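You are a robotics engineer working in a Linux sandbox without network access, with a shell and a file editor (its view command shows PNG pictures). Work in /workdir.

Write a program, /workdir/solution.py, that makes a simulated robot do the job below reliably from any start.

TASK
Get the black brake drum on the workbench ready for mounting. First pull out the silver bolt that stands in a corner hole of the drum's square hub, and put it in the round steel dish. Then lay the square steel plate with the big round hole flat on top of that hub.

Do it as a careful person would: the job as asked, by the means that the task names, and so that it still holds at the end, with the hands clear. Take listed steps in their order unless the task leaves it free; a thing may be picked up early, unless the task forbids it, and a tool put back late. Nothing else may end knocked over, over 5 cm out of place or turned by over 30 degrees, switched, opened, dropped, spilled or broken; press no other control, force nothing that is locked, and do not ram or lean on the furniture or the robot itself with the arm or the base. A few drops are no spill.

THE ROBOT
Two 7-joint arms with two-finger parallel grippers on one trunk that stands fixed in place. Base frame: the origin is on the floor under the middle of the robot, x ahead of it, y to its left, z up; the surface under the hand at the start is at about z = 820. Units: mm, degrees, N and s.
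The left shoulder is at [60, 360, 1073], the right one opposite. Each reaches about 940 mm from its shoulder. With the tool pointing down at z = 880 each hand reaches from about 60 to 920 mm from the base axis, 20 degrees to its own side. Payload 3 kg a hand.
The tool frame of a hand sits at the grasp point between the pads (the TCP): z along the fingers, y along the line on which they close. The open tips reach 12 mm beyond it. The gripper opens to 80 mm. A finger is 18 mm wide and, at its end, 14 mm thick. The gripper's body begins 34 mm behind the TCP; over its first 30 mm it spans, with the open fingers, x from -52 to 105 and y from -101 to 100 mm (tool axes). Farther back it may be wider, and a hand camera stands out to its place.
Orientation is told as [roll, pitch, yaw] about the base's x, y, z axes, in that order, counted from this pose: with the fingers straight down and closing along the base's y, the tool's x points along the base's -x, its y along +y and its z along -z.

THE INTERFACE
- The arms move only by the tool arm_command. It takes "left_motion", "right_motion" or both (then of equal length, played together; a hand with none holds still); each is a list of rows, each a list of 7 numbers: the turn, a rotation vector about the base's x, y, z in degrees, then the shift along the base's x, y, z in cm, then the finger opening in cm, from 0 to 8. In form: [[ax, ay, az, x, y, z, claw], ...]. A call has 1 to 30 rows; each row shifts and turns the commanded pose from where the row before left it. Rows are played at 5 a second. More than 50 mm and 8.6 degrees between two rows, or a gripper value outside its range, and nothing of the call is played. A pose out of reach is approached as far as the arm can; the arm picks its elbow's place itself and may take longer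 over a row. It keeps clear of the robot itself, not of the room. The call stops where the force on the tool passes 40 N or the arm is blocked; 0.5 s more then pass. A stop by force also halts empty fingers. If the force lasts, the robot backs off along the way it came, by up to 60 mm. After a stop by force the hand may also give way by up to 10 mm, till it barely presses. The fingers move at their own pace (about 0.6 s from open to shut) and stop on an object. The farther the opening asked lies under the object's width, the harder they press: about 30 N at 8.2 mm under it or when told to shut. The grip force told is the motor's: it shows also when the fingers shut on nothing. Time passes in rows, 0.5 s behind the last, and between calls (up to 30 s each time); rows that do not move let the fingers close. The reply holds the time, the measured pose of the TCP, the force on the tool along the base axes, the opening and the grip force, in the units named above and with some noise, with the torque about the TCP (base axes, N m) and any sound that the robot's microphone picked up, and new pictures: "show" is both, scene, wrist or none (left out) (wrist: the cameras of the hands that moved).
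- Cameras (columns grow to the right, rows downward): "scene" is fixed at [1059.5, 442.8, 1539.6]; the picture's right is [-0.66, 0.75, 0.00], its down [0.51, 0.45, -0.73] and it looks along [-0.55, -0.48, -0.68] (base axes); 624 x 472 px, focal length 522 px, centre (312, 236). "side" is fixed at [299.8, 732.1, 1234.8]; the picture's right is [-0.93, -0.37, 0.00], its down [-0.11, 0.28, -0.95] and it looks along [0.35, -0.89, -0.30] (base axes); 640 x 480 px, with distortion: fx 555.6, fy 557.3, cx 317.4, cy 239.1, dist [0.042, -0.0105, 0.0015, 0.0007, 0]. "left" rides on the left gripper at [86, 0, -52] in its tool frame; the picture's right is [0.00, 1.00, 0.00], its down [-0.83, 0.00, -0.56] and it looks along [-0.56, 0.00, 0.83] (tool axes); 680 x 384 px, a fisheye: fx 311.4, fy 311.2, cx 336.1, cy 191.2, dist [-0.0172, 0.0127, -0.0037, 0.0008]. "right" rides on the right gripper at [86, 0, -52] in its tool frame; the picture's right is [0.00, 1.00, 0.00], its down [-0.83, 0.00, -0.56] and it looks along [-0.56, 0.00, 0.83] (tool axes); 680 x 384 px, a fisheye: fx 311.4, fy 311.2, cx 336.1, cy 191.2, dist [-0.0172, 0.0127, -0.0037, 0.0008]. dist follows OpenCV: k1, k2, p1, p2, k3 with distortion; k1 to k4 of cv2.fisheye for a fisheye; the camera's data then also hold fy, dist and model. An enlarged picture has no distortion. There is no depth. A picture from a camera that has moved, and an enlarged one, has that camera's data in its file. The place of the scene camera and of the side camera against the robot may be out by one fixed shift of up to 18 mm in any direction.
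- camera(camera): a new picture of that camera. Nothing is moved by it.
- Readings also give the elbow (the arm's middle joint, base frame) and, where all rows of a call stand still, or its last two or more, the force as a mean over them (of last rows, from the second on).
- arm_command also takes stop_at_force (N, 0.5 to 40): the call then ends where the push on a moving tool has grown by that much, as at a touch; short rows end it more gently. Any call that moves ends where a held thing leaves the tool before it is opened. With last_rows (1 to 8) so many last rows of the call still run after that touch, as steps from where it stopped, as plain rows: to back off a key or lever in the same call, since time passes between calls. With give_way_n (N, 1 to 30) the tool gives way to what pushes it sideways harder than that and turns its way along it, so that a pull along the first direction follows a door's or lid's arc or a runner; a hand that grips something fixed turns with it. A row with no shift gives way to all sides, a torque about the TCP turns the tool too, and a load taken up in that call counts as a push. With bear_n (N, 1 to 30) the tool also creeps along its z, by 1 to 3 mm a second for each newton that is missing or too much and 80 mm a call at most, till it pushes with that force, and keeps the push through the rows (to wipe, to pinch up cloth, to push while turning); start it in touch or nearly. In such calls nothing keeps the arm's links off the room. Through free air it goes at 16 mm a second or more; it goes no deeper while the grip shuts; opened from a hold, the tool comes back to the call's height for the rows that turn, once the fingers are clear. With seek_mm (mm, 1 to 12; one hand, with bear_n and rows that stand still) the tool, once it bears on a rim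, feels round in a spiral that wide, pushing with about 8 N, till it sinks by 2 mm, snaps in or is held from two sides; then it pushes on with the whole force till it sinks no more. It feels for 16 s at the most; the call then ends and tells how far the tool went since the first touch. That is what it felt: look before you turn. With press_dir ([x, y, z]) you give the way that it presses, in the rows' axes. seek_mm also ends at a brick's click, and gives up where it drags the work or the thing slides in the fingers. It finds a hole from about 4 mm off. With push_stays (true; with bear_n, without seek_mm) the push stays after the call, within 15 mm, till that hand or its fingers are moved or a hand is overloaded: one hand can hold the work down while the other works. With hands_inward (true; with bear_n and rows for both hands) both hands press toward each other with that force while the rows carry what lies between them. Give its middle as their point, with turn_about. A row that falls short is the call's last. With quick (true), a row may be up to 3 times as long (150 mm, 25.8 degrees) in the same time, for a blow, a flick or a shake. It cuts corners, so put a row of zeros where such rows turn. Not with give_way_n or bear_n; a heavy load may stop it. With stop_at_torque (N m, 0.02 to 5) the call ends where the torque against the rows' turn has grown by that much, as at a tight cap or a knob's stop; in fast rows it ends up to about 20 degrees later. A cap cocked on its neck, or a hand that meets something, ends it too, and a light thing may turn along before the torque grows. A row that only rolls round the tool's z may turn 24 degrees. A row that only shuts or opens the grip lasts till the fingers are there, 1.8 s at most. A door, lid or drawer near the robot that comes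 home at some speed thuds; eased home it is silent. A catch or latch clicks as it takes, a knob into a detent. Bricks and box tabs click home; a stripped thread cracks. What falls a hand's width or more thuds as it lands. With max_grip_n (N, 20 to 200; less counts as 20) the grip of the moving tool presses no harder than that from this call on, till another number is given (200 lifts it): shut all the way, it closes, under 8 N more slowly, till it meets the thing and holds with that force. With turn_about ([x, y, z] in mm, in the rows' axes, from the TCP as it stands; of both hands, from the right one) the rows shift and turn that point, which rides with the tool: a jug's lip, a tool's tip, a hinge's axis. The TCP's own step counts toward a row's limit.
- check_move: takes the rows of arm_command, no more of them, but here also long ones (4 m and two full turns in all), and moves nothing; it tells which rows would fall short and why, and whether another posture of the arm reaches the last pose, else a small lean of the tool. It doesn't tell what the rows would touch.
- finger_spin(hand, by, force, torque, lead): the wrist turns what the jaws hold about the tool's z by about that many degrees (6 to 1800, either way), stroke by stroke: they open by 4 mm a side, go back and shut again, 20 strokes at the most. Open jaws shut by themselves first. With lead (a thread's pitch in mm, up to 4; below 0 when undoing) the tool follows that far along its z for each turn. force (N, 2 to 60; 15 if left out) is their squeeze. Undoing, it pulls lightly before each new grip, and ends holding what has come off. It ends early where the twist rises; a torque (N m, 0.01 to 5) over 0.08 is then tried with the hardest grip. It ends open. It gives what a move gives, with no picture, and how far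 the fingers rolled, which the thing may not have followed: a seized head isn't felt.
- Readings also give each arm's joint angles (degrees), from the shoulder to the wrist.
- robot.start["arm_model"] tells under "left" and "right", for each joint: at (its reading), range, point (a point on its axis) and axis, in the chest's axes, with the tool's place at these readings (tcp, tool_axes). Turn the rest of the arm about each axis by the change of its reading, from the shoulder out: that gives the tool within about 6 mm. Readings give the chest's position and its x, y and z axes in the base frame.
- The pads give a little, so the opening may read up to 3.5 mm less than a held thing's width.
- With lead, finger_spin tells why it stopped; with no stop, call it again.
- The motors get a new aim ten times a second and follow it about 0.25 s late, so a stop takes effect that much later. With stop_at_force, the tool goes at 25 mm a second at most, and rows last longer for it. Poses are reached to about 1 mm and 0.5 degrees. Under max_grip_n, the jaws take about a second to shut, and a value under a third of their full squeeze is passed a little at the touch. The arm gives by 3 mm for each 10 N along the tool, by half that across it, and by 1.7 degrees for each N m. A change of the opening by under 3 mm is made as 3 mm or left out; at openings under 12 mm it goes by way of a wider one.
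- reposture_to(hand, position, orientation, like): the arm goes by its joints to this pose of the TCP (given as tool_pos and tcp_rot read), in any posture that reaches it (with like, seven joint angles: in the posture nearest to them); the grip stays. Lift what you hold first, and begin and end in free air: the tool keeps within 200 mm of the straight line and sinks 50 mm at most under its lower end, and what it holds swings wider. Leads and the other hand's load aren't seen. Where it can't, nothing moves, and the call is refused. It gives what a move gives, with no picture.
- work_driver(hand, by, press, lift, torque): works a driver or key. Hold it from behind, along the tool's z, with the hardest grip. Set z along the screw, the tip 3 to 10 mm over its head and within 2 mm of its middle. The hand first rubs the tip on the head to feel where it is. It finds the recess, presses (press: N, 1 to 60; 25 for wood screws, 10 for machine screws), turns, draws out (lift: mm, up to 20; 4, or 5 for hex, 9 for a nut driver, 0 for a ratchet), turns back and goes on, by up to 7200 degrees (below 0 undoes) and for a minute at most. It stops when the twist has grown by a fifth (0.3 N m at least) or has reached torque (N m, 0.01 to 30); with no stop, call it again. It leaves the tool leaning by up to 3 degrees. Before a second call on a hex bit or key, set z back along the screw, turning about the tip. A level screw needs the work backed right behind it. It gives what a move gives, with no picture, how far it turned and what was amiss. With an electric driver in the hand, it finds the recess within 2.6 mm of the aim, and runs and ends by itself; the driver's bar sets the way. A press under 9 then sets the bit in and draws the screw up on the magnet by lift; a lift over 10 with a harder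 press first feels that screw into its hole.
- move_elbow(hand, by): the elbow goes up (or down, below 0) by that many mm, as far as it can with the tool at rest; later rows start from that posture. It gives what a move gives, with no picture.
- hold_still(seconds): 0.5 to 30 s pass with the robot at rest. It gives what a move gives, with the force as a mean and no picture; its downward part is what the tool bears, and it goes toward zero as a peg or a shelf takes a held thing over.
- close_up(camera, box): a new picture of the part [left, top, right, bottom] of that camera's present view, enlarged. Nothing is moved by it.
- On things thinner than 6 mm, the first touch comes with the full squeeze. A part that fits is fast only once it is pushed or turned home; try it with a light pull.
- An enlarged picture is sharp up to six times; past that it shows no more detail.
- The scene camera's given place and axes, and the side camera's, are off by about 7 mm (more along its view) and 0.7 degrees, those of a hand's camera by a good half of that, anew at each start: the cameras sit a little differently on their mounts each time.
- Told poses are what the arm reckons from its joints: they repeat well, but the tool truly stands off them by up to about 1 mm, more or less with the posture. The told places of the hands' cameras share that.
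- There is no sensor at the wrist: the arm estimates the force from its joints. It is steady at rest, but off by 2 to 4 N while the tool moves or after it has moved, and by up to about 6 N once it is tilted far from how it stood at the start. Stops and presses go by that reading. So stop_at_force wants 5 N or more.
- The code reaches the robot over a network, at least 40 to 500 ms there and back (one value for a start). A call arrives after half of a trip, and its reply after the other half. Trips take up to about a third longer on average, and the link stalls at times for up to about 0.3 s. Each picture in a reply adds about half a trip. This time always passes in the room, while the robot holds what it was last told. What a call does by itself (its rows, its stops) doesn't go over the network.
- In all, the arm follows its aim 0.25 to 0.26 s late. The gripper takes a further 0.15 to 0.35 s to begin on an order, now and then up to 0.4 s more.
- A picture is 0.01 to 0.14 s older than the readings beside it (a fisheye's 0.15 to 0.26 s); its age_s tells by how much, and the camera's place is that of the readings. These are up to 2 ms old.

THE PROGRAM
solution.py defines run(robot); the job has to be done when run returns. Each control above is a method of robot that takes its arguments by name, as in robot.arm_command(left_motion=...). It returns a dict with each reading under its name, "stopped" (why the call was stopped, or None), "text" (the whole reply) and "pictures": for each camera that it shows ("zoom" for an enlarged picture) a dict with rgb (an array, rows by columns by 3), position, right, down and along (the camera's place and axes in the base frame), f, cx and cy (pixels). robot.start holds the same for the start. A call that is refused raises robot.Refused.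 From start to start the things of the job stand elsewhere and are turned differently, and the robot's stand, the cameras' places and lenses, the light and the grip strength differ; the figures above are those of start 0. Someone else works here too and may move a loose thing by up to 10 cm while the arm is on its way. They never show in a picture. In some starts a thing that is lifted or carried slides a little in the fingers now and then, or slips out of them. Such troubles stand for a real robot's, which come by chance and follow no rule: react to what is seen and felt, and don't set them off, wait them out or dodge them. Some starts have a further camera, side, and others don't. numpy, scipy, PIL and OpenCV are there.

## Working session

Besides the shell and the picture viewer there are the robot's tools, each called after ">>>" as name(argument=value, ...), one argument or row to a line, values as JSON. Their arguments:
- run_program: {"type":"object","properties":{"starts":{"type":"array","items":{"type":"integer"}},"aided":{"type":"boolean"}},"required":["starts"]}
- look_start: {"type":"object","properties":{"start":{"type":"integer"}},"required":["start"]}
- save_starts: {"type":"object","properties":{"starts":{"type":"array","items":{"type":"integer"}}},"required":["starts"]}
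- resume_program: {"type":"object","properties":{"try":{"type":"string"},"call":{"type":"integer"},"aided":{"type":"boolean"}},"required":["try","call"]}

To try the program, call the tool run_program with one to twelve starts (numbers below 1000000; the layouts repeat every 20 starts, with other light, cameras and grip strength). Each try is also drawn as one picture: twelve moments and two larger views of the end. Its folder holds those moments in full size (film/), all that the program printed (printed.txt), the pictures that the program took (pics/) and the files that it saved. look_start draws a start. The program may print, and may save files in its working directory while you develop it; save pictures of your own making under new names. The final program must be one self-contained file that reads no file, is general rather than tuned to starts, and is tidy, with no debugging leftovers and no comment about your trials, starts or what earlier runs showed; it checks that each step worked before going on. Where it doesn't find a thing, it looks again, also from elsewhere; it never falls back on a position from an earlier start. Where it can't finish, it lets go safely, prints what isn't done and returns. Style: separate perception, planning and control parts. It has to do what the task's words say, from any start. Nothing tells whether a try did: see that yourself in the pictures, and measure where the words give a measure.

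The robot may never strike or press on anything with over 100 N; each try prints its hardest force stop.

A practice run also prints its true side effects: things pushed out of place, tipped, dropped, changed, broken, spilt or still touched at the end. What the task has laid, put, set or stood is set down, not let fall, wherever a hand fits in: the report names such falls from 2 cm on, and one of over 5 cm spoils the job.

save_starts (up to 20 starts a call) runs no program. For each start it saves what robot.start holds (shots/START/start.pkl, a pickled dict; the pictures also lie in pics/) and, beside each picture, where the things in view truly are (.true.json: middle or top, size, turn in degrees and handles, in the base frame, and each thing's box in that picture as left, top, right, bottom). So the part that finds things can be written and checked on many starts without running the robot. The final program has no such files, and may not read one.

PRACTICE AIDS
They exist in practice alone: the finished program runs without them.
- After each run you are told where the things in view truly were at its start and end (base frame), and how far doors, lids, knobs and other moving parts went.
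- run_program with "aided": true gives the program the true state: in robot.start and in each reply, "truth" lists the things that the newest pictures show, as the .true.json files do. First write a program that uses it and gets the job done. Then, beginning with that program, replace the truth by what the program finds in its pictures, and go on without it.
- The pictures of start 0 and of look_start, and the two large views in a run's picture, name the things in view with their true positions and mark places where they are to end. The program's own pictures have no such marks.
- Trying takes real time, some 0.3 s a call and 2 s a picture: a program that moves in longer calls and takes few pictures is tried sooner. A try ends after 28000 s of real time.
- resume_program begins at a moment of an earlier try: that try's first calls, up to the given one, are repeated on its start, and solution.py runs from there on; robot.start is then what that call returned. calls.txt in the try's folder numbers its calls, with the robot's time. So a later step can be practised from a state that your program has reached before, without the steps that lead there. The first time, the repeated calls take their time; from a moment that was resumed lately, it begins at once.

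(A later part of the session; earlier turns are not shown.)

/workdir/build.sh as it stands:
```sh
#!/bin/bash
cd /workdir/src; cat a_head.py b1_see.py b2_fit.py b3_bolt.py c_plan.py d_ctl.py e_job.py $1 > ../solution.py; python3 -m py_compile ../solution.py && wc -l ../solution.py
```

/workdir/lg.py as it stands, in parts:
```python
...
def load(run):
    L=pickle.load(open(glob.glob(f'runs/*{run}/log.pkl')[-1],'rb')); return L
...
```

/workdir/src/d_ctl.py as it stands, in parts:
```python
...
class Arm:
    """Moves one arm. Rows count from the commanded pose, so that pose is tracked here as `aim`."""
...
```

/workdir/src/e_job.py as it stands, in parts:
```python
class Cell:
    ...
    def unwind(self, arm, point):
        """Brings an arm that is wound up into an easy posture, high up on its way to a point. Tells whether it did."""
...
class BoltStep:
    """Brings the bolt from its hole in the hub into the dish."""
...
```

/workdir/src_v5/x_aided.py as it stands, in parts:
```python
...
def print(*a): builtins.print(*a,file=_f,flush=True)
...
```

```bash
cd /workdir && cat src/b1_see.py src/b2_fit.py
```

```text
# ======================================================================================
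# Perception
# ======================================================================================

@dataclass(frozen=True)
class View:
    """A picture, with the place of its camera. The axes are the picture's right, its down and the line of sight."""
    picture: dict
    tone: np.ndarray
    pos: np.ndarray
    axes: np.ndarray

    @classmethod
    def of(cls, picture):
        grey = picture["rgb"].astype(np.float32).mean(axis=2)
        axes = Rotation.from_matrix(np.column_stack([picture[key] for key in ("right", "down", "along")]))
        return cls(picture, cv2.GaussianBlur(np.log(grey + 14), (0, 0), 0.6), np.array(picture["position"], float),
                   axes.as_matrix())

    def remounted(self, mount):
        """The view with its camera shifted and turned in its own frame; mount holds the shift and the turn."""
        spin = Rotation.from_rotvec(mount[3:], degrees=True).as_matrix()
        return replace(self, pos=self.pos + self.axes @ mount[:3], axes=self.axes @ spin)

    def without(self, points):
        """The view with the region blanked out that the points enclose: what a held thing hides."""
        tone = self.tone.copy()
        cv2.fillConvexPoly(tone, cv2.convexHull(np.rint(self.project(points)).astype(np.int32)), np.nan)
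        return replace(self, tone=tone)

    def project(self, points):
        x, y, z = np.moveaxis((np.asarray(points) - self.pos) @ self.axes, -1, 0)
        lens = self.picture
        if lens.get("model") == "fisheye":
            radius = np.hypot(x, y) + 1e-9
            angle = np.arctan2(radius, z)
            scale = angle * np.polyval([*lens["dist"][::-1], 1], np.minimum(angle, 1.5) ** 2) / radius
            u, v = x * scale, y * scale
        else:
            u, v = (np.clip(part / np.maximum(z, 1e-3), -2, 2) for part in (x, y))
            if "dist" in lens:
                k1, k2, p1, p2, k3 = lens["dist"]
                r2 = u * u + v * v
                scale = np.polyval([k3, k2, k1, 1], r2)
                u, v = (u * scale + 2 * p1 * u * v + p2 * (r2 + 2 * u * u),
                        v * scale + 2 * p2 * u * v + p1 * (r2 + 2 * v * v))
        return np.stack([lens["cx"] + lens["f"] * u, lens["cy"] + lens.get("fy", lens["f"]) * v], axis=-1)

    def sample(self, points, image=None):
        """The tones (or the values of another image) at a grid of points; NaN outside the picture."""
        pixels = self.project(points).astype(np.float32)
        return cv2.remap(self.tone if image is None else image, pixels[..., 0], pixels[..., 1], cv2.INTER_LINEAR,
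                         borderValue=(np.nan,) * 3)


@dataclass(frozen=True)
class Outline:
    """Points on level edges of a part, in its own frame. Where `signed`, the normal points from dark to bright."""
    points: np.ndarray
    normals: np.ndarray
    signed: np.ndarray
    weights: np.ndarray

    def __add__(self, other):
        return Outline(*(np.concatenate(pair) for pair in zip(vars(self).values(), vars(other).values())))

    def __getitem__(self, chosen):
        return Outline(*(values[chosen] for values in vars(self).values()))


def edge(points, normals, height, inside, weight):
    """A closed edge with outward normals. inside: 1 if it is brighter there, -1 if darker, 0 if either may be."""
    count = len(points)
    return Outline(np.column_stack([points, np.full(count, height)]),
                   np.column_stack([normals, np.zeros(count)]) * (-inside or 1),
                   np.full(count, bool(inside)), np.full(count, weight / count))


def circle(radius, height, inside=0, weight=1.0, centre=(0, 0)):
    angles = np.linspace(0, 2 * np.pi, int(np.clip(radius * 1.6, 14, 90)), endpoint=False)
    normals = np.column_stack([np.cos(angles), np.sin(angles)])
    return edge(centre + radius * normals, normals, height, inside, weight)


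def square(half, height, inside, weight, corner):
    points, normals = [], []
    for sx, sy in itertools.product((1, -1), repeat=2):
        x, y = half[0] - corner, half[1] - corner
        bend = [(np.cos(a), np.sin(a)) for a in np.radians((20, 45, 70))]
        way = [(1, 0)] * 8 + bend + [(0, 1)] * 8
        steps = (np.arange(8) + 0.5) / 8
        core = [(x, y * s) for s in steps] + [(x, y)] * 3 + [(x * s, y) for s in steps]
        points.append((np.array(core) + corner * np.array(way)) * (sx, sy))
        normals.append(np.array(way) * (sx, sy))
    return edge(np.vstack(points), np.vstack(normals), height, inside, weight)


def corner_holes(radius, height, weight):
    holes = [circle(radius, height, -1, weight / 4, centre) for centre in CORNER_HOLES]
    return sum(holes[1:], holes[0])


@dataclass(frozen=True)
class Part:
    """How a part looks from close by and from afar, and the score that it reaches at least from afar."""
    name: str
    top: float
    outline: Outline
    rough_outline: Outline
    rough_score: float
    yaws: tuple = tuple(np.arange(0.0, 180.0, 3.0))


HUB_EDGES = (corner_holes(5.0, HUB_TOP, 0.35) + square(HUB_HALF, HUB_TOP, 1, 0.4, 14.5)
             + circle(BOSS_RADIUS, BOSS_TOP - 4, 1, 0.25))
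PLATE_EDGES = (corner_holes(5.8, PLATE_THICK, 0.4) + square(PLATE_HALF, PLATE_THICK, 0, 0.35, 12.5)
               + circle(BORE_RADIUS, PLATE_THICK, 0, 0.25))
DISH_EDGES = circle(DISH_RADIUS + 1.2, DISH_RIM, 0, 0.6) + circle(DISH_FLOOR_RADIUS + 2, DISH_FLOOR - 1.5, 0, 0.4)
DRUM_EDGE = circle(DRUM_RADIUS, DRUM_RIM, 0, 0.5)
DRUM = Part("drum", HUB_TOP, HUB_EDGES, HUB_EDGES + DRUM_EDGE, 0.42)
PLATE = Part("plate", PLATE_THICK, PLATE_EDGES, PLATE_EDGES, 0.55)
DISH = Part("dish", DISH_FLOOR, DISH_EDGES, DISH_EDGES, 0.55, (0.0,))
SURE = 0.62                         # the share of an outline that has to fit in a close view


def level_grid(low, high, step):
    """Points of a level grid between two corners, at the height of the first; rows run along x, columns along y."""
    x, y = np.meshgrid(np.arange(low[0], high[0], step), np.arange(low[1], high[1], step), indexing="ij")
    return np.dstack([x, y, np.full(x.shape, low[2])])


def look_up(grid, values, points):
    """What the values on a level grid come to at the points."""
    cells = (np.asarray(points) - grid[0, 0])[..., :2] / span(grid[1, 0], grid[0, 0])
    return ndimage.map_coordinates(values, np.moveaxis(cells, -1, 0), order=1)


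def edge_field(view, grid, faint=0.02):
    """The direction of the edge at each point of the grid as a complex number, of length near 1 for a clear edge."""
    tone = cv2.GaussianBlur(view.sample(grid), (0, 0), 0.8)
    along_x, along_y = np.gradient(tone)
    slope = np.nan_to_num(along_x + 1j * along_y)
    return (slope / np.sqrt(abs(slope) ** 2 + faint ** 2)).astype(np.complex64)


def search(view, outline, low, high, step, yaws=(0.0,), count=1):
    """The best places of an upright part between two corners; the first corner gives the height it stands at."""
    margin = span(outline.points, (0, 0)).max() + 3 * step
    grid = level_grid(np.subtract(low, (margin, margin, 0)), np.add(high, (margin, margin, 0)), step)
    shape = [fft.next_fast_len(size) for size in grid.shape[:2]]
    layers = []
    for height, signed in sorted(set(zip(outline.points[:, 2], outline.signed))):
        edges = edge_field(view, grid + height * UP)
        chosen = (outline.points[:, 2] == height) & (outline.signed == signed)
        edges = edges if signed else ndimage.gaussian_filter(edges ** 2, 1.0)
        layers.append((outline[chosen], 1 if signed else 2, fft.fft2(edges, shape) / float(outline.weights.sum())))
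    best, best_yaw = np.full(grid.shape[:2], -1.0), np.zeros(grid.shape[:2])
    for yaw in yaws:
        spectrum, spin = 0, np.exp(1j * np.radians(yaw))
        for part, power, edges in layers:
            cells = (part.points[:, 0] + 1j * part.points[:, 1]) * spin / step
            template = np.zeros(shape, np.complex64)
            np.add.at(template, (np.rint(cells.real).astype(int), np.rint(cells.imag).astype(int)),
                      part.weights * ((part.normals[:, 0] + 1j * part.normals[:, 1]) * spin) ** power)
            spectrum = spectrum + edges * np.conj(fft.fft2(template))
        scores = fft.ifft2(spectrum).real[:grid.shape[0], :grid.shape[1]]
        best, best_yaw = np.maximum(scores, best), np.where(scores > best, yaw, best_yaw)
    best[np.any((grid < low)[..., :2] | (grid > high)[..., :2], axis=-1)] = -1
    places = []
    for _ in range(count):
        cell = np.unravel_index(np.argmax(best), best.shape)
        places.append(Place(grid[cell], turn("z", best_yaw[cell]), float(best[cell])))
        best[span(grid, grid[cell]) < margin / 2] = -1
    return places


@dataclass(frozen=True)
class Match:
    """Points of an outline, and the edges that were found for them in a view: a pixel and the way across it."""
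    outline: Outline
    pixels: np.ndarray
    across: np.ndarray

    def __getitem__(self, chosen):
        return Match(self.outline[chosen], self.pixels[chosen], self.across[chosen])

    def misses(self, view, place):
        return ((view.project(place.to_base(self.outline.points)) - self.pixels) * self.across).sum(axis=1)


def trace(view, outline, place, within):
    """Looks for the edge of each point of the outline, up to `within` mm to either side of where it should be."""
    offsets = np.arange(-within - 0.4, within + 0.5, 0.2)
    lines = place.to_base(outline.points[:, None] + offsets[:, None] * outline.normals[:, None])
    pixels = view.project(lines)
    stride = np.linalg.norm(pixels[:, -1] - pixels[:, 0], axis=1) / len(offsets) + 1e-9
    slope = ndimage.gaussian_filter1d(view.sample(lines), 1.5, axis=1, order=1, mode="nearest")
    slope = np.nan_to_num(slope) / stride[:, None]
    slope = np.where(outline.signed[:, None], slope, abs(slope))
    peaks = (slope == ndimage.maximum_filter1d(slope, 3, axis=1)) & (slope > 0.015) & (abs(offsets) <= within)
    best = np.argmax(peaks * slope * np.exp(-(offsets / within) ** 2), axis=1)
    found = np.flatnonzero(peaks.any(axis=1))
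    points = lines[found, best[found]]
    along = view.project(points + np.cross(UP, outline.normals[found]) @ place.axes.T * 0.5) - view.project(points)
    across = along[:, ::-1] * (1, -1) / np.linalg.norm(along, axis=1, keepdims=True)
    return Match(outline[found], pixels[found, best[found]], across)


def nudged(place, change):
    """The place shifted by change[:3], and turned by the rotation vector change[3:]."""
    return replace(place, pos=place.pos + change[:3],
                   axes=Rotation.from_rotvec(change[3:], degrees=True).as_matrix() @ place.axes)


def weighed(match, misses, pixel_noise=0.7, worth=12.0):
    """Residuals in which stray edges count for little, and a whole outline as much as `worth` sure points."""
    return np.sign(misses) * np.sqrt(worth * match.outline.weights * np.log1p((misses / pixel_noise) ** 2))


def share_shown(view, outline, place):
    """The share of an outline that lies within the picture."""
    return np.average(np.isfinite(view.sample(place.to_base(outline.points)[None])[0]), weights=outline.weights)


def refine(view, outline, guess, leeway):
    """Fits the outline to the edges in the view. leeway: how far each of the six values of a nudge may be off."""
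    change = np.zeros(6)
    for within in (4.0, 3.0, 2.0, 1.4):
        match = trace(view, outline, nudged(guess, change * leeway), within)
        change = least_squares(lambda c: np.append(
            weighed(match, match.misses(view, nudged(guess, c * leeway)), within / 2), c), change, max_nfev=12).x
    place = nudged(guess, change * leeway)
    match = match[abs(match.misses(view, place)) < 1.3]
    fitting = match.outline.weights.sum() / outline.weights.sum()
    return replace(place, score=float(fitting / max(share_shown(view, outline, place), 0.75))), match


def locate(view, outline, near, within, heights=(0.0,), yaws=np.arange(0.0, 180.0, 4.0), lean=0.3):
    """The place of a part up to `within` mm from a point, at about one of the heights over it, and its match."""
    corner = np.array([within, within, 0.0])
    guess = max((search(view, outline, near + height * UP - corner, near + height * UP + corner, 1.5, yaws)[0]
                 for height in heights), key=lambda place: place.score)
    guesses = [guess, guess.turned(90)] if np.ptp(yaws) > 90 else [guess]
    leeway = np.array([10, 10, 5, lean, lean, 10])
    return max((refine(view, outline, guess, leeway) for guess in guesses), key=lambda fit: fit[0].score)


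class Eye:
    """The camera on one hand. It learns how it truly sits from views, from several sides, of parts that stand still.

    Its state holds the camera's mount, and then the x, y and yaw of the part that it saw last.
    """

    def __init__(self):
        self.state = np.zeros(9)
        self.covariance = np.diag([2.5, 2.5, 6.0, 0.3, 0.3, 0.3, 1e3, 1e3, 1e3]) ** 2
        self.trained = False

    def view(self, picture):
        return View.of(picture).remounted(self.state[:6])

    def find(self, picture, part, near, within):
        """The place of an upright part that stands at the height of `near`, or None."""
        heights = (0.0,) if self.trained else (-12.0, -6.0, 0.0, 6.0, 12.0)
        place, match = locate(self.view(picture), part.outline, near, within, heights, part.yaws)
        if place.score < SURE or abs(place.pos[2] - near[2]) > (5 if self.trained else 22):
            return None
        self.learn(View.of(picture), match, place, near[2])
        return Place(np.append(self.state[6:8], near[2]), turn("z", self.state[8]), place.score)

    def learn(self, view, match, place, z):
        """Takes in a sighting, as a further one of the last part unless that would fit badly."""
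        def residuals(state, mean, root):
            part = Place(np.append(state[6:8], z), turn("z", state[8]))
            misses = match.misses(view.remounted(state[:6]), part) * np.sqrt(20 * match.outline.weights)
            return np.append(misses, root @ (state - mean))

        start = np.array([*self.state[:6], *place.pos[:2], place.yaw])
        last = np.append(self.state[:8], place.yaw + wrap(self.state[8] - place.yaw, 180))
        priors = ((start, block_diag(self.covariance[:6, :6], 1e4 * np.eye(3))),
                  (last, self.covariance + np.diag([0] * 6 + [0.2, 0.2, 0.05])))
        anew, again = (least_squares(residuals, start, args=(mean, np.linalg.cholesky(np.linalg.inv(spread)).T))
                       for mean, spread in priors)
        fit = again if again.cost < anew.cost + 8 else anew
        self.state, self.covariance, self.trained = fit.x, np.linalg.inv(fit.jac.T @ fit.jac), True


def rough_places(view, part, z, count=3):
    """Likely places of a part anywhere on the bench, best first."""
    places = search(view, part.rough_outline, (150, -950, z), (1150, 950, z), 2.5, part.yaws[::2], 12)
    if part is DISH:
        places = [replace(place, score=place.score + glitter(view, place.above(DISH_FLOOR + 8))) for place in places]
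    return sorted((place for place in places if place.score > part.rough_score), key=lambda place: -place.score)[:count]


def rough_place_near(view, part, known):
    """Where a far camera, which is a little off, shows a part whose place is known; or None."""
    return next((place for place in rough_places(view, part, BENCH_Z) if span(place.pos, known.pos) < 70), None)


def glitter(view, centre):
    """How much detail, other than plain edges, there is about a point. The shiny dish has a lot, painted rings none."""
    grid = level_grid(centre - (60, 60, 0), centre + (60, 60, 0), 2.0)
    edges = edge_field(view, grid, 0.03)
    detail = ndimage.gaussian_filter(abs(edges) ** 2, 4) - abs(ndimage.gaussian_filter(edges ** 2, 4))
    return float(detail[span(grid, centre) < 50].mean())


def open_holes(view, drum):
    """Tells for each corner hole of the hub whether the view shows it empty: dark, against a lighter rim."""
    def tones(radius, centre):
        return view.sample(drum.to_base(circle(radius, HUB_TOP, centre=centre).points)[None])

    return np.array([np.percentile(tones(7.5, hole), 25) - np.median(tones(3, hole)) > 0.35 for hole in CORNER_HOLES])


@dataclass(frozen=True)
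class Chart:
    """Which cells of a level grid are taken."""
    grid: np.ndarray
    taken: np.ndarray

    @property
    def step(self):
        return self.grid[1, 0, 0] - self.grid[0, 0, 0]

    @cached_property
    def distances(self):
        return ndimage.distance_transform_edt(np.pad(~self.taken, 1))[1:-1, 1:-1] * self.step

    def room(self, points):
        """The distance of points from the nearest taken cell."""
        return look_up(self.grid, self.distances, points)

    def share_taken(self, points):
        return float(np.mean(self.room(points) < 1))

    def near(self, points, radius):
        return span(self.grid[..., None, :], points).min(axis=-1) < radius

    def blocked(self, points, radius):
        """The chart with the cells taken that lie that near to any of the points."""
        return replace(self, taken=self.taken | self.near(points, radius))

    def without(self, points, radius):
        """The chart with the cells freed that lie that near to any of the points."""
        return replace(self, taken=self.taken & ~self.near(points, radius))


def dish_chart(view, dish):
    """What lies on the floor of the dish, told by its fine detail from the smooth sheen of the steel."""
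    middle = dish.above(DISH_FLOOR + 4)
    grid = level_grid(middle - (70, 70, 0), middle + (70, 70, 0), 0.5)
    tone = view.sample(grid)
    fine = ndimage.gaussian_filter(tone, 1.0) - ndimage.gaussian_filter(tone, 3.5)
    busy = ~(ndimage.gaussian_filter(fine ** 2, 3) < 0.04 ** 2) & (span(grid, middle) < DISH_FLOOR_RADIUS - 5)
    brush = cv2.getStructuringElement(cv2.MORPH_ELLIPSE, (11, 11))
    things = cv2.morphologyEx(cv2.morphologyEx(np.uint8(busy), cv2.MORPH_CLOSE, brush), cv2.MORPH_OPEN, brush)
    return Chart(grid, (things > 0) | (span(grid, middle) > DISH_FLOOR_RADIUS))


def bench_chart(view, plate):
    """The bare bench: the smooth region of one tint round the plate, with the plate's own place.

    Painted lines are passed over. The region does not spread through narrow gaps, such as faint bits of an edge.
    """
    grid = level_grid((100, -950, plate.pos[2]), (1200, 950), 4.0)
    colours = view.sample(grid, np.log(view.picture["rgb"].astype(np.float32) + 14))
    seen = np.isfinite(colours).all(axis=2)
    colours = ndimage.median_filter(np.nan_to_num(colours), (5, 5, 1))
    tone = colours.mean(axis=2, keepdims=True)
    tint = colours - tone
    slopes = ndimage.gaussian_gradient_magnitude(np.dstack([tone, 4 * tint]), 0.8, axes=(0, 1))
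    round_plate = seen & (abs(span(grid, plate.pos) - PLATE_RADIUS - 35) < 25)
    smooth = seen & (slopes.max(axis=2) < 0.07) & (abs(tint - np.median(tint[round_plate], axis=0)).max(axis=2) < 0.07)
    cores = ndimage.label(ndimage.distance_transform_edt(smooth) > 5)[0]
    votes = np.bincount(cores[round_plate], minlength=2)
    bare = ndimage.binary_dilation(cores == 1 + np.argmax(votes[1:]), iterations=8, mask=smooth)
    return Chart(grid, ~bare & (span(grid, plate.pos) > PLATE_RADIUS + 12))


def sight_held_plate(view, expected):
    """The place of the plate, which is about where expected and may lean, or None."""
    place, _ = locate(view, PLATE.outline, expected.pos, 9, yaws=expected.yaw + np.arange(-14, 15, 2.0), lean=4.0)
    return place if place.score > 0.5 else None


def has_stayed(view, outline, place):
    """Whether a part is still at its place, though the view may show only a piece of its outline."""
    here, anywhere = (search(view, outline, place.pos - corner, place.pos + corner, 2.0, (place.yaw,))[0]
                      for corner in ((7, 7, 0), (110, 110, 0)))
    return here.score > 0.8 * anywhere.score


def by_label(views, drum):
    """The drum's place, turned so that its white label lies toward its -y. That tells where its fittings stand."""
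    spots = drum.to_base([[(x, y, DRUM_FACE) for x in range(-20, 21, 4)] for y in (-80, 80)])
    near, far = np.nan_to_num([view.sample(spots) for view in views]).mean(axis=2).max(axis=0)
    return drum if near > far else drum.turned(180)
```

```bash
cd /workdir && grep -n "def look_poses" -A 48 src/c_plan.py; cat src/x_probe.py src/x_resume.py src/x_dev.py src/x_quiet.py src/x_drop.py; cat /tmp/fiteval.py; ls runs | tail -40
```

```text
165:def look_poses(reach, world, target, winding=0.0, height=110.0, angle=30.0):
166-    """Poses, with about the given winding, whose camera sees the target at about that angle from the tool's z."""
167-    options = []
168-    for off, tilt, back in itertools.product(range(-60, 61, 15), (0, -12, -24, 15), (-45, -20, 0, 40, 80, 130)):
169-        yaw = reach.direction(target) + winding + off
170-        pose = Pose(target + height * UP - back * heading(yaw), yaw, tilt)
171-        while world.gap(pose.to_base(np.vstack([HAND_POINTS, finger_points(80)])), CLUTTER_TOP) < 35:
172-            pose = pose.raised(15)
173-        sight = target - pose.to_base(CAMERA_PLACE)
174-        slant = np.degrees(np.arctan2(sight @ heading(yaw), -sight[2]))
175-        cost = abs(off) / 30 + abs(tilt) / 30 + abs(slant + tilt - angle) / 10 + abs(slant) / 40
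176-        hidden = world.gap(target - np.linspace(0.1, 0.7, 13)[:, None] * sight, 0, DRUM_IN_DETAIL, True) < 0
177-        options.append((cost + reach.strain(pose) + 4 * hidden, pose))
178-    return ranked(options)
179-
180-
181-def bolt_grasps(reach, world, head):
182-    """(cost, pose) of grasps of the bolt's head, whose top is at `head`, with room left to unscrew it.
183-
184-    A lowered camera lets the bolt be laid down flatter later.
185-    """
186-    for yaw, tilt in itertools.product(reach.yaws(head, 10), (-25, -20, -10, 0, 10, 20, 30)):
187-        pose = Pose(head + heading(yaw) * (TIP_LENGTH - 4) * np.sin(np.radians(tilt)), yaw, tilt)
188-        pose = pose.at_height(head[2] - BOLT_HEAD + 1.5 - 0.03 * abs(tilt) + pose.tip_drop)
189-        undone = pose.raised(THREAD_START).swung(head, UNSCREW)
190-        boss_gap = block_gap(world.drum.to_own(pose.to_base(finger_points(BOLT_OPENING))), BOSS).min()
191-        cost = reach.strain(pose, pose.raised(HOVER), undone, undone.raised(HOVER))
192-        if boss_gap > 4 and np.isfinite(cost):
193-            cost += reach.crowding(pose, world) + reach.crowding(undone, world)
194-            yield cost + abs(tilt + 20) / 25 + max(0, 1 - boss_gap / 12), pose
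195-
196-
197-def stands_in_hole(bolt, head):
198-    """Whether the bolt stands in the hole in which its top would be at `head`; its thread may hold it higher."""
199-    top = bolt.above(BOLT_LENGTH / 2)
200-    return span(top, head) < 5 and -5 < top[2] - head[2] < THREAD_START + 5 and bolt.lean < 25
201-
202-
203-@dataclass(frozen=True)
204-class Grasp(Pose):
205-    """A pose of the tool, and the opening with which the fingers come down to it."""
206-    opening: float = 0.0
207-
208-
209-def bolt_between_pads(bolt, pose):
210-    """How pads at that pose would meet a loose bolt: a cost, the height of the touch, and its span along their line."""
211-    local = bolt.seen_from(pose)
212-    way = local.axes[:, 2]
213-    along, radius = BOLT_RINGS.T

_S = {'arm_model': {'left': {'at': [4.22, -15.21, 5.37, 123.85, 1.5, 71.46, 8.91], 'range': [[-164.0, 164.0], [-99.0, 99.0], [-164.0, 164.0], [6.0, 174.0], [-164.0, 164.0], [-33.0, 179.0], [-209.0, 119.0]], 'point': [[60.0, 360.0, 0.0], [60.0, 360.0, 0.0], [-22.7, 366.1, 304.9], [55.8, 352.6, 326.5], [440.9, 289.9, 281.5], [440.9, 289.9, 281.5], [527.6, 276.3, 174.3]], 'axis': [[0.0, 0.0, -1.0], [0.0735, 0.9973, 0.0], [0.2616, -0.0193, -0.965], [0.1633, 0.9863, 0.0246], [-0.9358, 0.1469, 0.3205], [0.155, 0.9879, -0.0003], [0.0027, -0.0002, 1.0]], 'slides': [False, False, False, False, False, False, False], 'tcp': [527.3, 276.3, 74.3], 'tool_axes': [[-1.0, 0.0001, 0.0027], [0.0001, 1.0, 0.0002], [-0.0027, 0.0002, -1.0]]}, 'right': {'at': [12.52, -6.15, 5.41, 101.79, 0.58, 84.32, 17.82], 'range': [[-164.0, 164.0], [-99.0, 99.0], [-164.0, 164.0], [6.0, 174.0], [-164.0, 164.0], [-33.0, 179.0], [-209.0, 119.0]], 'point': [[60.0, -360.0, 0.0], [60.0, -360.0, 0.0], [27.0, -367.3, 314.2], [105.0, -342.0, 323.0], [476.2, -221.6,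 367.1], [476.2, -221.6, 367.1], [560.0, -194.7, 260.1]], 'axis': [[0.0, 0.0, 1.0], [-0.2168, 0.9762, 0.0], [-0.1045, -0.0232, 0.9943], [-0.3074, 0.9515, -0.0101], [0.9472, 0.305, -0.0988], [-0.3065, 0.9519, 0.0], [0.0002, 0.0001, -1.0]], 'slides': [False, False, False, False, False, False, False], 'tcp': [560.0, -194.7, 160.1], 'tool_axes': [[-1.0, -0.0005, -0.0002], [-0.0005, 1.0, 0.0001], [0.0002, 0.0001, -1.0]]}}, 'chest position': [0.1, -0.1, 1073.0], 'chest axes': [[1.0, 0.0002, 0.0], [-0.0002, 1.0, 0.0], [0.0, 0.0, 1.0]]}

import pickle
def run(robot):
    s0 = pickle.load(open('/workdir/runs/047_start65/log.pkl', 'rb'))[0][2] if False else None
    robot.start = {**_S, **robot.start, 'pictures': {'scene': {'position': [1059, 442, 1539]}}}
    cell = Cell(robot)
    cell.world.drum = Place(np.array([759., -116, 820]), turn('z', -137)); cell.world.dish = Place(np.array([532., 21, 820]))
    arm = min(cell.arms, key=lambda a: span(a.pos, cell.world.drum.pos)); world = cell.world
    arm.aim = arm.measured(arm.reach.direction(arm.pos) + (100 if arm.side == 'right' else -100))
    cell.examine(arm, DRUM, (55, -55))
    way = heading(bearing(world.drum.pos - np.array([640., -113, 0])))
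    poses = [Pose(world.drum.above(HUB_TOP + 3 + TIP_LENGTH), bearing(way) + 90 + 180 * k) for k in range(-2, 3)]
    arm.grip(56)
    pose = cell.hover(arm, ranked((arm.reach.strain(p, p.raised(HOVER), p.shifted(45 * way)), p) for p in poses))
    print(arm.side, pose, arm.feel(pose))
    for k in range(9):
        r = arm.play([arm.aim.shifted(2.5 * way), arm.aim.shifted(5 * way)])
        print(arm.pos, arm.reading[arm.side + '_wrist_force'], r)
        if r: break
    arm.move([arm.aim.shifted(-7 * way)], SLOW)
    arm.rise()
    arm.picture()


import pickle as _p
_S = {'arm_model': {'left': {'at': [4.22, -15.21, 5.37, 123.85, 1.5, 71.46, 8.91], 'range': [[-164.0, 164.0], [-99.0, 99.0], [-164.0, 164.0], [6.0, 174.0], [-164.0, 164.0], [-33.0, 179.0], [-209.0, 119.0]], 'point': [[60.0, 360.0, 0.0], [60.0, 360.0, 0.0], [-22.7, 366.1, 304.9], [55.8, 352.6, 326.5], [440.9, 289.9, 281.5], [440.9, 289.9, 281.5], [527.6, 276.3, 174.3]], 'axis': [[0.0, 0.0, -1.0], [0.0735, 0.9973, 0.0], [0.2616, -0.0193, -0.965], [0.1633, 0.9863, 0.0246], [-0.9358, 0.1469, 0.3205], [0.155, 0.9879, -0.0003], [0.0027, -0.0002, 1.0]], 'slides': [False, False, False, False, False, False, False], 'tcp': [527.3, 276.3, 74.3], 'tool_axes': [[-1.0, 0.0001, 0.0027], [0.0001, 1.0, 0.0002], [-0.0027, 0.0002, -1.0]]}, 'right': {'at': [12.52, -6.15, 5.41, 101.79, 0.58, 84.32, 17.82], 'range': [[-164.0, 164.0], [-99.0, 99.0], [-164.0, 164.0], [6.0, 174.0], [-164.0, 164.0], [-33.0, 179.0], [-209.0, 119.0]], 'point': [[60.0, -360.0, 0.0], [60.0, -360.0, 0.0], [27.0, -367.3, 314.2], [105.0, -342.0, 323.0], [476.2, -221.6, 367.1], [476.2, -221.6, 367.1], [560.0, -194.7, 260.1]], 'axis': [[0.0, 0.0, 1.0], [-0.2168, 0.9762, 0.0], [-0.1045, -0.0232, 0.9943], [-0.3074, 0.9515, -0.0101], [0.9472, 0.305, -0.0988],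 [-0.3065, 0.9519, 0.0], [0.0002, 0.0001, -1.0]], 'slides': [False, False, False, False, False, False, False], 'tcp': [560.0, -194.7, 160.1], 'tool_axes': [[-1.0, -0.0005, -0.0002], [-0.0005, 1.0, 0.0001], [0.0002, 0.0001, -1.0]]}}, 'chest position': [0.1, -0.1, 1073.0], 'chest axes': [[1.0, 0.0002, 0.0], [-0.0002, 1.0, 0.0], [0.0, 0.0, 1.0]]}
_run0 = run
def run(robot):
    robot.start = {**_S, **robot.start, 'pictures': {'scene': 0}}
    BoltStep.attempt = lambda self: None
    _run0(robot)


import pickle, traceback, builtins
_real_run = run
_eyes = []
_eye_init = Eye.__init__
def _init(s): _eye_init(s); _eyes.append(s)
Eye.__init__ = _init
class _Proxy:
    def __init__(s, robot): s._r, s.log, s.Refused, s.start = robot, [], robot.Refused, robot.start; s.t=0; s.add('start', {}, robot.start)
    def add(s, name, kw, r):
        r = dict(r); s.t = r.get('time', s.t); r['mounts'] = dict(zip(SIDES, [e.state[:6].copy() for e in _eyes]))
        r['pictures'] = {c: {**p, 'rgb': cv2.imencode('.png', p['rgb'])[1]} for c, p in r.get('pictures', {}).items()}
        s.log.append((name, kw, r))
    def __getattr__(s, name):
        f = getattr(s._r, name)
        def call(**kw):
            try: r = f(**kw)
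            except s.Refused as e: s.log.append((name, kw, 'REFUSED %s' % e)); builtins.print('REFUSED', name, e); raise
            s.add(name, kw, r); return r
        return call
def run(robot):
    global print
    p = _Proxy(robot)
    print = lambda *a: builtins.print('[%d %.0fs]' % (len(p.log) - 1, p.t), *(str(x).replace('; the commanded pose is now the measured one', '').replace('. ', ' ') for x in a))
    try: _real_run(p)
    except Exception: builtins.print(traceback.format_exc()[-300:])
    finally: pickle.dump(p.log, open('log.pkl', 'wb'))

_lines = []
_dev_run = run
def run(robot):
    global _real_run
    real = _real_run
    def inner(p):
        global print
        loud = print
        print = lambda *a: _lines.append('[%d] ' % (len(p.log) - 1) + ' '.join(map(str, a)))
        try: real(p)
        except SystemError as e: print(e)
        finally: open('lines.txt', 'w').write('\n'.join(_lines))
    _real_run = inner
    _dev_run(robot)

_lay = BoltStep.lay_in_dish
ATTEMPTS = 8
def _drop(self):
    n = getattr(self, 'dropped', 0)
    if n >= 2:
        return _lay(self)
    self.dropped = n + 1
    arm, world = self.arm, self.world
    if n == 0:
        self.top = arm.aim
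        self.rng = np.random.default_rng(int(abs(self.cell.robot.start['left_tool_pos'][0] * 10 + world.dish.pos[0] * 1000)))
    else:
        self.cell.go(arm, [self.top])
    goal = look_poses(arm.reach, world, world.dish.above(DISH_FLOOR), 0, **DISH_FRAMING)[0]
    path = [arm.aim] + route(arm.reach, world, arm.aim, goal)
    k = int(np.argmax([span(a.pos, b.pos) for a, b in zip(path, path[1:])]))
    arm.move(path[1:k + 1], CARRY)
    s = np.linspace(0, 1, 20)[1:]
    poses = [path[k].towards(path[k + 1], x) for x in s * s * (3 - 2 * s)]
    rows = rows_through([arm.aim, *poses], 0)
    j = int(self.rng.integers(0, 15)) if n == 0 else int(self.rng.integers(11, 18))
    for r in rows[j:]: r[6] = min(arm.width / 10 + 2, 8)
    arm.reading = arm.robot.arm_command(**{arm.side + '_motion': rows})
    arm.aim = arm.measured(poses[-1].yaw) if arm.reading['stopped'] else poses[-1]
    arm.holds = None
    arm.last_held_at = poses[min(j + 2, len(poses) - 1)].pos
    raise Trouble('drop %d' % j)
BoltStep.lay_in_dish = _drop
PlateStep.attempt = lambda self: None
import sys,glob,pickle,numpy as np,cv2
sys.path.insert(0,'/workdir')
src=''.join(open('/workdir/src/'+f).read() for f in ('a_head.py','b1_see.py','b2_fit.py','b3_bolt.py','c_plan.py'))
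import types; S=types.ModuleType('S'); sys.modules['S']=S; exec(src,S.__dict__)
def unpack(vs):
    out=[]
    for png,p,pos,axes in vs:
        g=cv2.imdecode(png,0); v=S.View.of({**p,'rgb':np.dstack([g]*3)}); out.append(S.replace(v,pos=pos,axes=axes))
    return out
def samples():
    for f in sorted(glob.glob('/workdir/runs/049_*/fits.pkl')):
        for k,d in enumerate(pickle.load(open(f,'rb'))):
            d['name']=f.split('/')[-2][9:]+'.%d'%k
            d['world']=S.World(S.Place(d['drum']),S.Place(d['dish']))
            if d['changes']:
                o,a=d['changes']; d['ch']=S.Changes(S.level_grid(o,o+(a.shape[0]*1.5-.1,a.shape[1]*1.5-.1,0),1.5),a)
            yield d
if __name__=='__main__':
    D=list(samples()); print(len(D), sum(S.span(d['spot'],d['truth'])<35 for d in D), [ (len(d['steep']),len(d['flat'])) for d in D if len(d['steep'])<4 or len(d['flat'])<5])
042_start115
042_start116
042_start118
042_start119
043_start102
043_start103
043_start118
044_start103
045_start103
046_start100
046_start103
046_start106
046_start107
046_start116
046_start118
047_start60
047_start61
047_start62
047_start64
047_start65
047_start68
047_start69
047_start70
047_start72
047_start73
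047_start74
047_start77
048_start65
049_start63
049_start66
049_start67
049_start71
049_start75
049_start76
049_start78
049_start79
049_start81
049_start82
049_start85
049_start88
```

```bash
cd /workdir && sed -n 185,215p runs/042_start103/calls.txt | cut -c1-220; cat runs/042_start103/printed.txt | cut -c1-200; ls runs/042_start103
```

```text
185 344.9 s check_move
186 348.5 s arm_command
187 348.6 s camera
188 348.9 s check_move
189 352.4 s arm_command
190 352.6 s camera
191 382.1 s arm_command
192 384.1 s arm_command
193 384.9 s arm_command
194 385.1 s check_move
195 388.9 s arm_command
196 392.7 s arm_command
197 392.8 s camera
198 393.2 s check_move
199 393.3 s check_move
200 393.4 s check_move
201 393.5 s check_move
202 393.6 s check_move
203 393.7 s check_move
204 393.9 s check_move
205 394.0 s check_move
206 394.1 s check_move
207 394.2 s check_move
208 394.4 s check_move
209 398.2 s arm_command
210 398.3 s camera
211 398.8 s check_move
212 398.9 s check_move
213 399.0 s check_move
214 399.1 s check_move
215 399.3 s check_move
Trouble: the bolt has slipped out.
Trouble: neither hand can get at the dropped bolt.
Trouble: the fingers missed the bolt.
Trouble: neither hand can get at the dropped bolt.
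Trouble: the right arm has no way to where it is needed.
Trouble: the right arm has no way to where it is needed.
Trouble: the right arm has no way to where it is needed.
Trouble: the right arm has no way to where it is needed.
Not done: the bolt is not in the dish.
Not done: the plate does not lie flat on the hub.
calls.txt
film
film.png
pics
printed.txt
solution.py
```

```bash
cd /workdir && ls runs/043_start103 && python3 - <<'E'
import pickle
L=pickle.load(open('/workdir/runs/043_start103/log.pkl','rb'))
s=L[0][2]
print({k:v for k,v in s.items() if k in('arm_model','chest position','chest axes')})
print(s['pictures']['scene']['position'])
print(len(L))
for i,(n,kw,r) in enumerate(L):
    if isinstance(r,dict) and 'right_joint angles' in r and i%12==0: print(i,n,r['right_joint angles'],r['right_tool_pos'],r['right_tcp_rot'])
E
```

```text
calls.txt
film
film.png
log.pkl
pics
printed.txt
solution.py
{'chest position': [-0.1, 0.1, 1073.1], 'chest axes': [[1.0, 0.0002, 0.0], [-0.0002, 1.0, 0.0], [0.0, 0.0, 1.0]], 'arm_model': {'left': {'at': [7.58, -16.54, 8.45, 118.38, 2.46, 78.05, 15.12], 'range': [[-164.0, 164.0], [-99.0, 99.0], [-164.0, 164.0], [6.0, 174.0], [-164.0, 164.0], [-33.0, 179.0], [-209.0, 119.0]], 'point': [[60.0, 360.0, 0.0], [60.0, 360.0, 0.0], [-29.2, 371.9, 302.9], [46.7, 349.5, 326.2], [424.9, 243.4, 327.0], [424.9, 243.4, 327.0], [509.7, 220.3, 219.9]], 'axis': [[0.0, 0.0, -1.0], [0.1318, 0.9913, 0.0], [0.2823, -0.0375, -0.9586], [0.27, 0.962, 0.0418], [-0.9441, 0.2559, 0.2079], [0.2616, 0.9652, -0.0001], [0.0008, -0.0001, 1.0]], 'slides': [False, False, False, False, False, False, False], 'tcp': [509.7, 220.4, 119.9], 'tool_axes': [[-1.0, 0.0008, 0.0008], [0.0008, 1.0, 0.0001], [-0.0008, 0.0001, -1.0]]}, 'right': {'at': [5.39, 3.31, 4.51, 102.31,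 -0.27, 74.41, 9.9], 'range': [[-164.0, 164.0], [-99.0, 99.0], [-164.0, 164.0], [6.0, 174.0], [-164.0, 164.0], [-33.0, 179.0], [-209.0, 119.0]], 'point': [[60.0, -360.0, 0.0], [60.0, -360.0, 0.0], [78.2, -358.3, 315.5], [159.3, -344.1, 310.7], [545.5, -276.6, 286.8], [545.5, -276.6, 286.8], [632.1, -261.4, 179.8]], 'axis': [[0.0, 0.0, 1.0], [-0.0939, 0.9956, 0.0], [0.0575, 0.0054, 0.9983], [-0.1719, 0.9851, 0.0045], [0.9485, 0.1667, -0.2692], [-0.1731, 0.9849, 0.0001], [-0.0005, 0.0, -1.0]], 'slides': [False, False, False, False, False, False, False], 'tcp': [632.1, -261.4, 79.8], 'tool_axes': [[-1.0, -0.0011, 0.0005], [-0.0011, 1.0, 0.0], [-0.0005, 0.0, -1.0]]}}}
[1466.  -264.7 1536.5]
117
0 start [5.4, 3.3, 4.5, 102.3, -0.3, 74.4, 9.9] [632.1, -261.3, 1152.7] [0.0, 0.0, 0.1]
12 arm_command [40.6, 41.8, -2.1, 59.6, 1.3, 78.4, 56.7] [643.1, 117.8, 1052.3] [0.2, -0.2, -18.0]
24 arm_command [22.6, 11.1, 3.6, 105.8, -0.7, 63.3, 74.1] [607.3, -92.8, 1059.7] [-0.1, 0.1, -47.6]
36 arm_command [32.7, 44.8, 5.3, 72.2, -18.7, 47.4, 42.2] [719.9, 98.7, 966.3] [0.2, -19.7, 4.5]
48 arm_command [2.2, 37.0, 5.8, 84.3, -2.7, 88.8, 1.4] [655.6, -289.2, 924.7] [0.5, 30.0, 7.2]
84 arm_command [-51.7, -47.4, 16.9, 135.3, 13.0, 91.0, -14.8] [340.9, -491.1, 1223.7] [0.6, 0.0, -25.1]
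108 arm_command [-51.7, -47.4, 16.9, 135.3, 12.9, 90.9, -14.8] [340.9, -491.0, 1223.7] [0.6, 0.0, -25.1]
```

```bash
cd /workdir && python3 - <<'E'
import pickle
L=pickle.load(open('/workdir/runs/043_start103/log.pkl','rb'))
s=L[0][2]
S={k:v for k,v in s.items() if k in('arm_model','chest position','chest axes')}
open('src/x_unwind.py','w').write('''
_S = %r
_run1 = run
def run(robot):
    robot.start = {**_S, **robot.start, 'pictures': {'scene': {'position': %r}}}
    init = Arm.__init__
    def _init(s, r, side):
        init(s, r, side)
        s.easy_joints = _S['arm_model'][side]['at']
        print(side, s.joints, s.aim, s.is_wound_up)
    Arm.__init__ = _init
    rep = Arm.reposture
    def _rep(s, pose):
        print('repost from', s.joints, s.aim, 'to', pose); rep(s, pose); print('->', s.joints, s.aim, s.reading['text'][:200])
    Arm.reposture = _rep
    def _bolt(self):
        cell = self.cell; arm = cell.arms[1]
        print(cell.unwind(arm, np.array([650., -290, 820])))
    BoltStep.attempt = _bolt
    _run1(robot)
''' % (S, [float(v) for v in s['pictures']['scene']['position']]))
E
./build.sh "x_unwind.py x_dev.py"
```

```text
1986 ../solution.py
```

>>> resume_program(
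  try="042_start103",
  call=196,
)

```text
start 103: the program ran to its end; ended at 404 s after 7 calls; force stops 0; side effects: silver flange bolt was let fall 4 cm into its place; picture: runs/050_start103/film.png
truly, at the start (base frame, mm): silver flange bolt middle [725.0, 99.0, 939.0], turned 41.0 degrees; steel parts dish middle [610.0, -292.0, 841.0], turned 102.0 degrees; steel setting plate middle [892.0, 365.0, 825.0], turned -91.0 degrees; right brake drum middle [676.0, 105.0, 888.0], turned 41.0 degrees; nut middle [633.0, -269.0, 838.0], turned 137.0 degrees; nut middle [598.0, -293.0, 838.0], turned 167.0 degrees; nut middle [633.0, -314.0, 838.0], turned 107.0 degrees; washer middle [581.0, -265.0, 835.0], turned 97.0 degrees; washer middle [586.0, -323.0, 835.0], turned 97.0 degrees; crumpled paper ball middle [742.0, -461.0, 846.0], turned -135.0 degrees
truly, at the end (base frame, mm): silver flange bolt middle [598.0, -243.0, 842.0], turned -77.0 degrees; steel parts dish middle [610.0, -292.0, 841.0], turned 101.0 degrees; steel setting plate middle [892.0, 365.0, 825.0], turned -91.0 degrees; right brake drum middle [676.0, 105.0, 888.0], turned 41.0 degrees
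[0 393s] left [-9.0, -45.7, -10.6, 135.8, -7.4, 89.6, 8.6] Pose(pos=array([ 340.5,  490.9, 1223 ]), yaw=25.0, tilt=0.1) False
[0 393s] right [116.6, -42.4, -100.7, 117.1, -47.9, 63.0, 31.3] Pose(pos=array([ 629.1, -287.2,  966.9]), yaw=7.199999999999989, tilt=-0.3) True
[2 395s] repost from [109.9, -36.4, -85.1, 104.8, -36.8, 80.6, 25.3] Pose(pos=array([ 629.1, -287.2, 1130 ]), yaw=np.float64(7.199999999999989), tilt=np.float64(-0.3)) to Pose(pos=array([ 650., -290., 1130.]), yaw=6.7650388354898805, tilt=0.0)
[3 398s] -> [6.5, 6.0, 0.3, 102.2, 0.0, 71.6, -0.1] Pose(pos=array([ 650.5, -290.4, 1130.5]), yaw=6.8000000000000025, tilt=-0.2) time: 398.5
left_tool_pos: [340.6, 491.1, 1222.9]
left_tcp_rot: [-0.2, 0.1, 25.0]
left_wrist_force: [0.4, 1.3, -0.6]
left_ft_torque: [-0.17, 0.01, -0.01]
left_width: 80.1
left_grip_force: 0.2
left_joi
[3 398s] True
choose
    self.chart_bench()
    ~~~~~~~~~~~~~~~~^^
  File "solution.py", line 1746, in chart_bench
    world.bench = world.bench.blocked([world.dish.pos, *self.unfit_spots], DISH_RADIUS)
                                       ^^^^^^^^^^^^^^
AttributeError: 'NoneType' object has no attribute 'pos'
```

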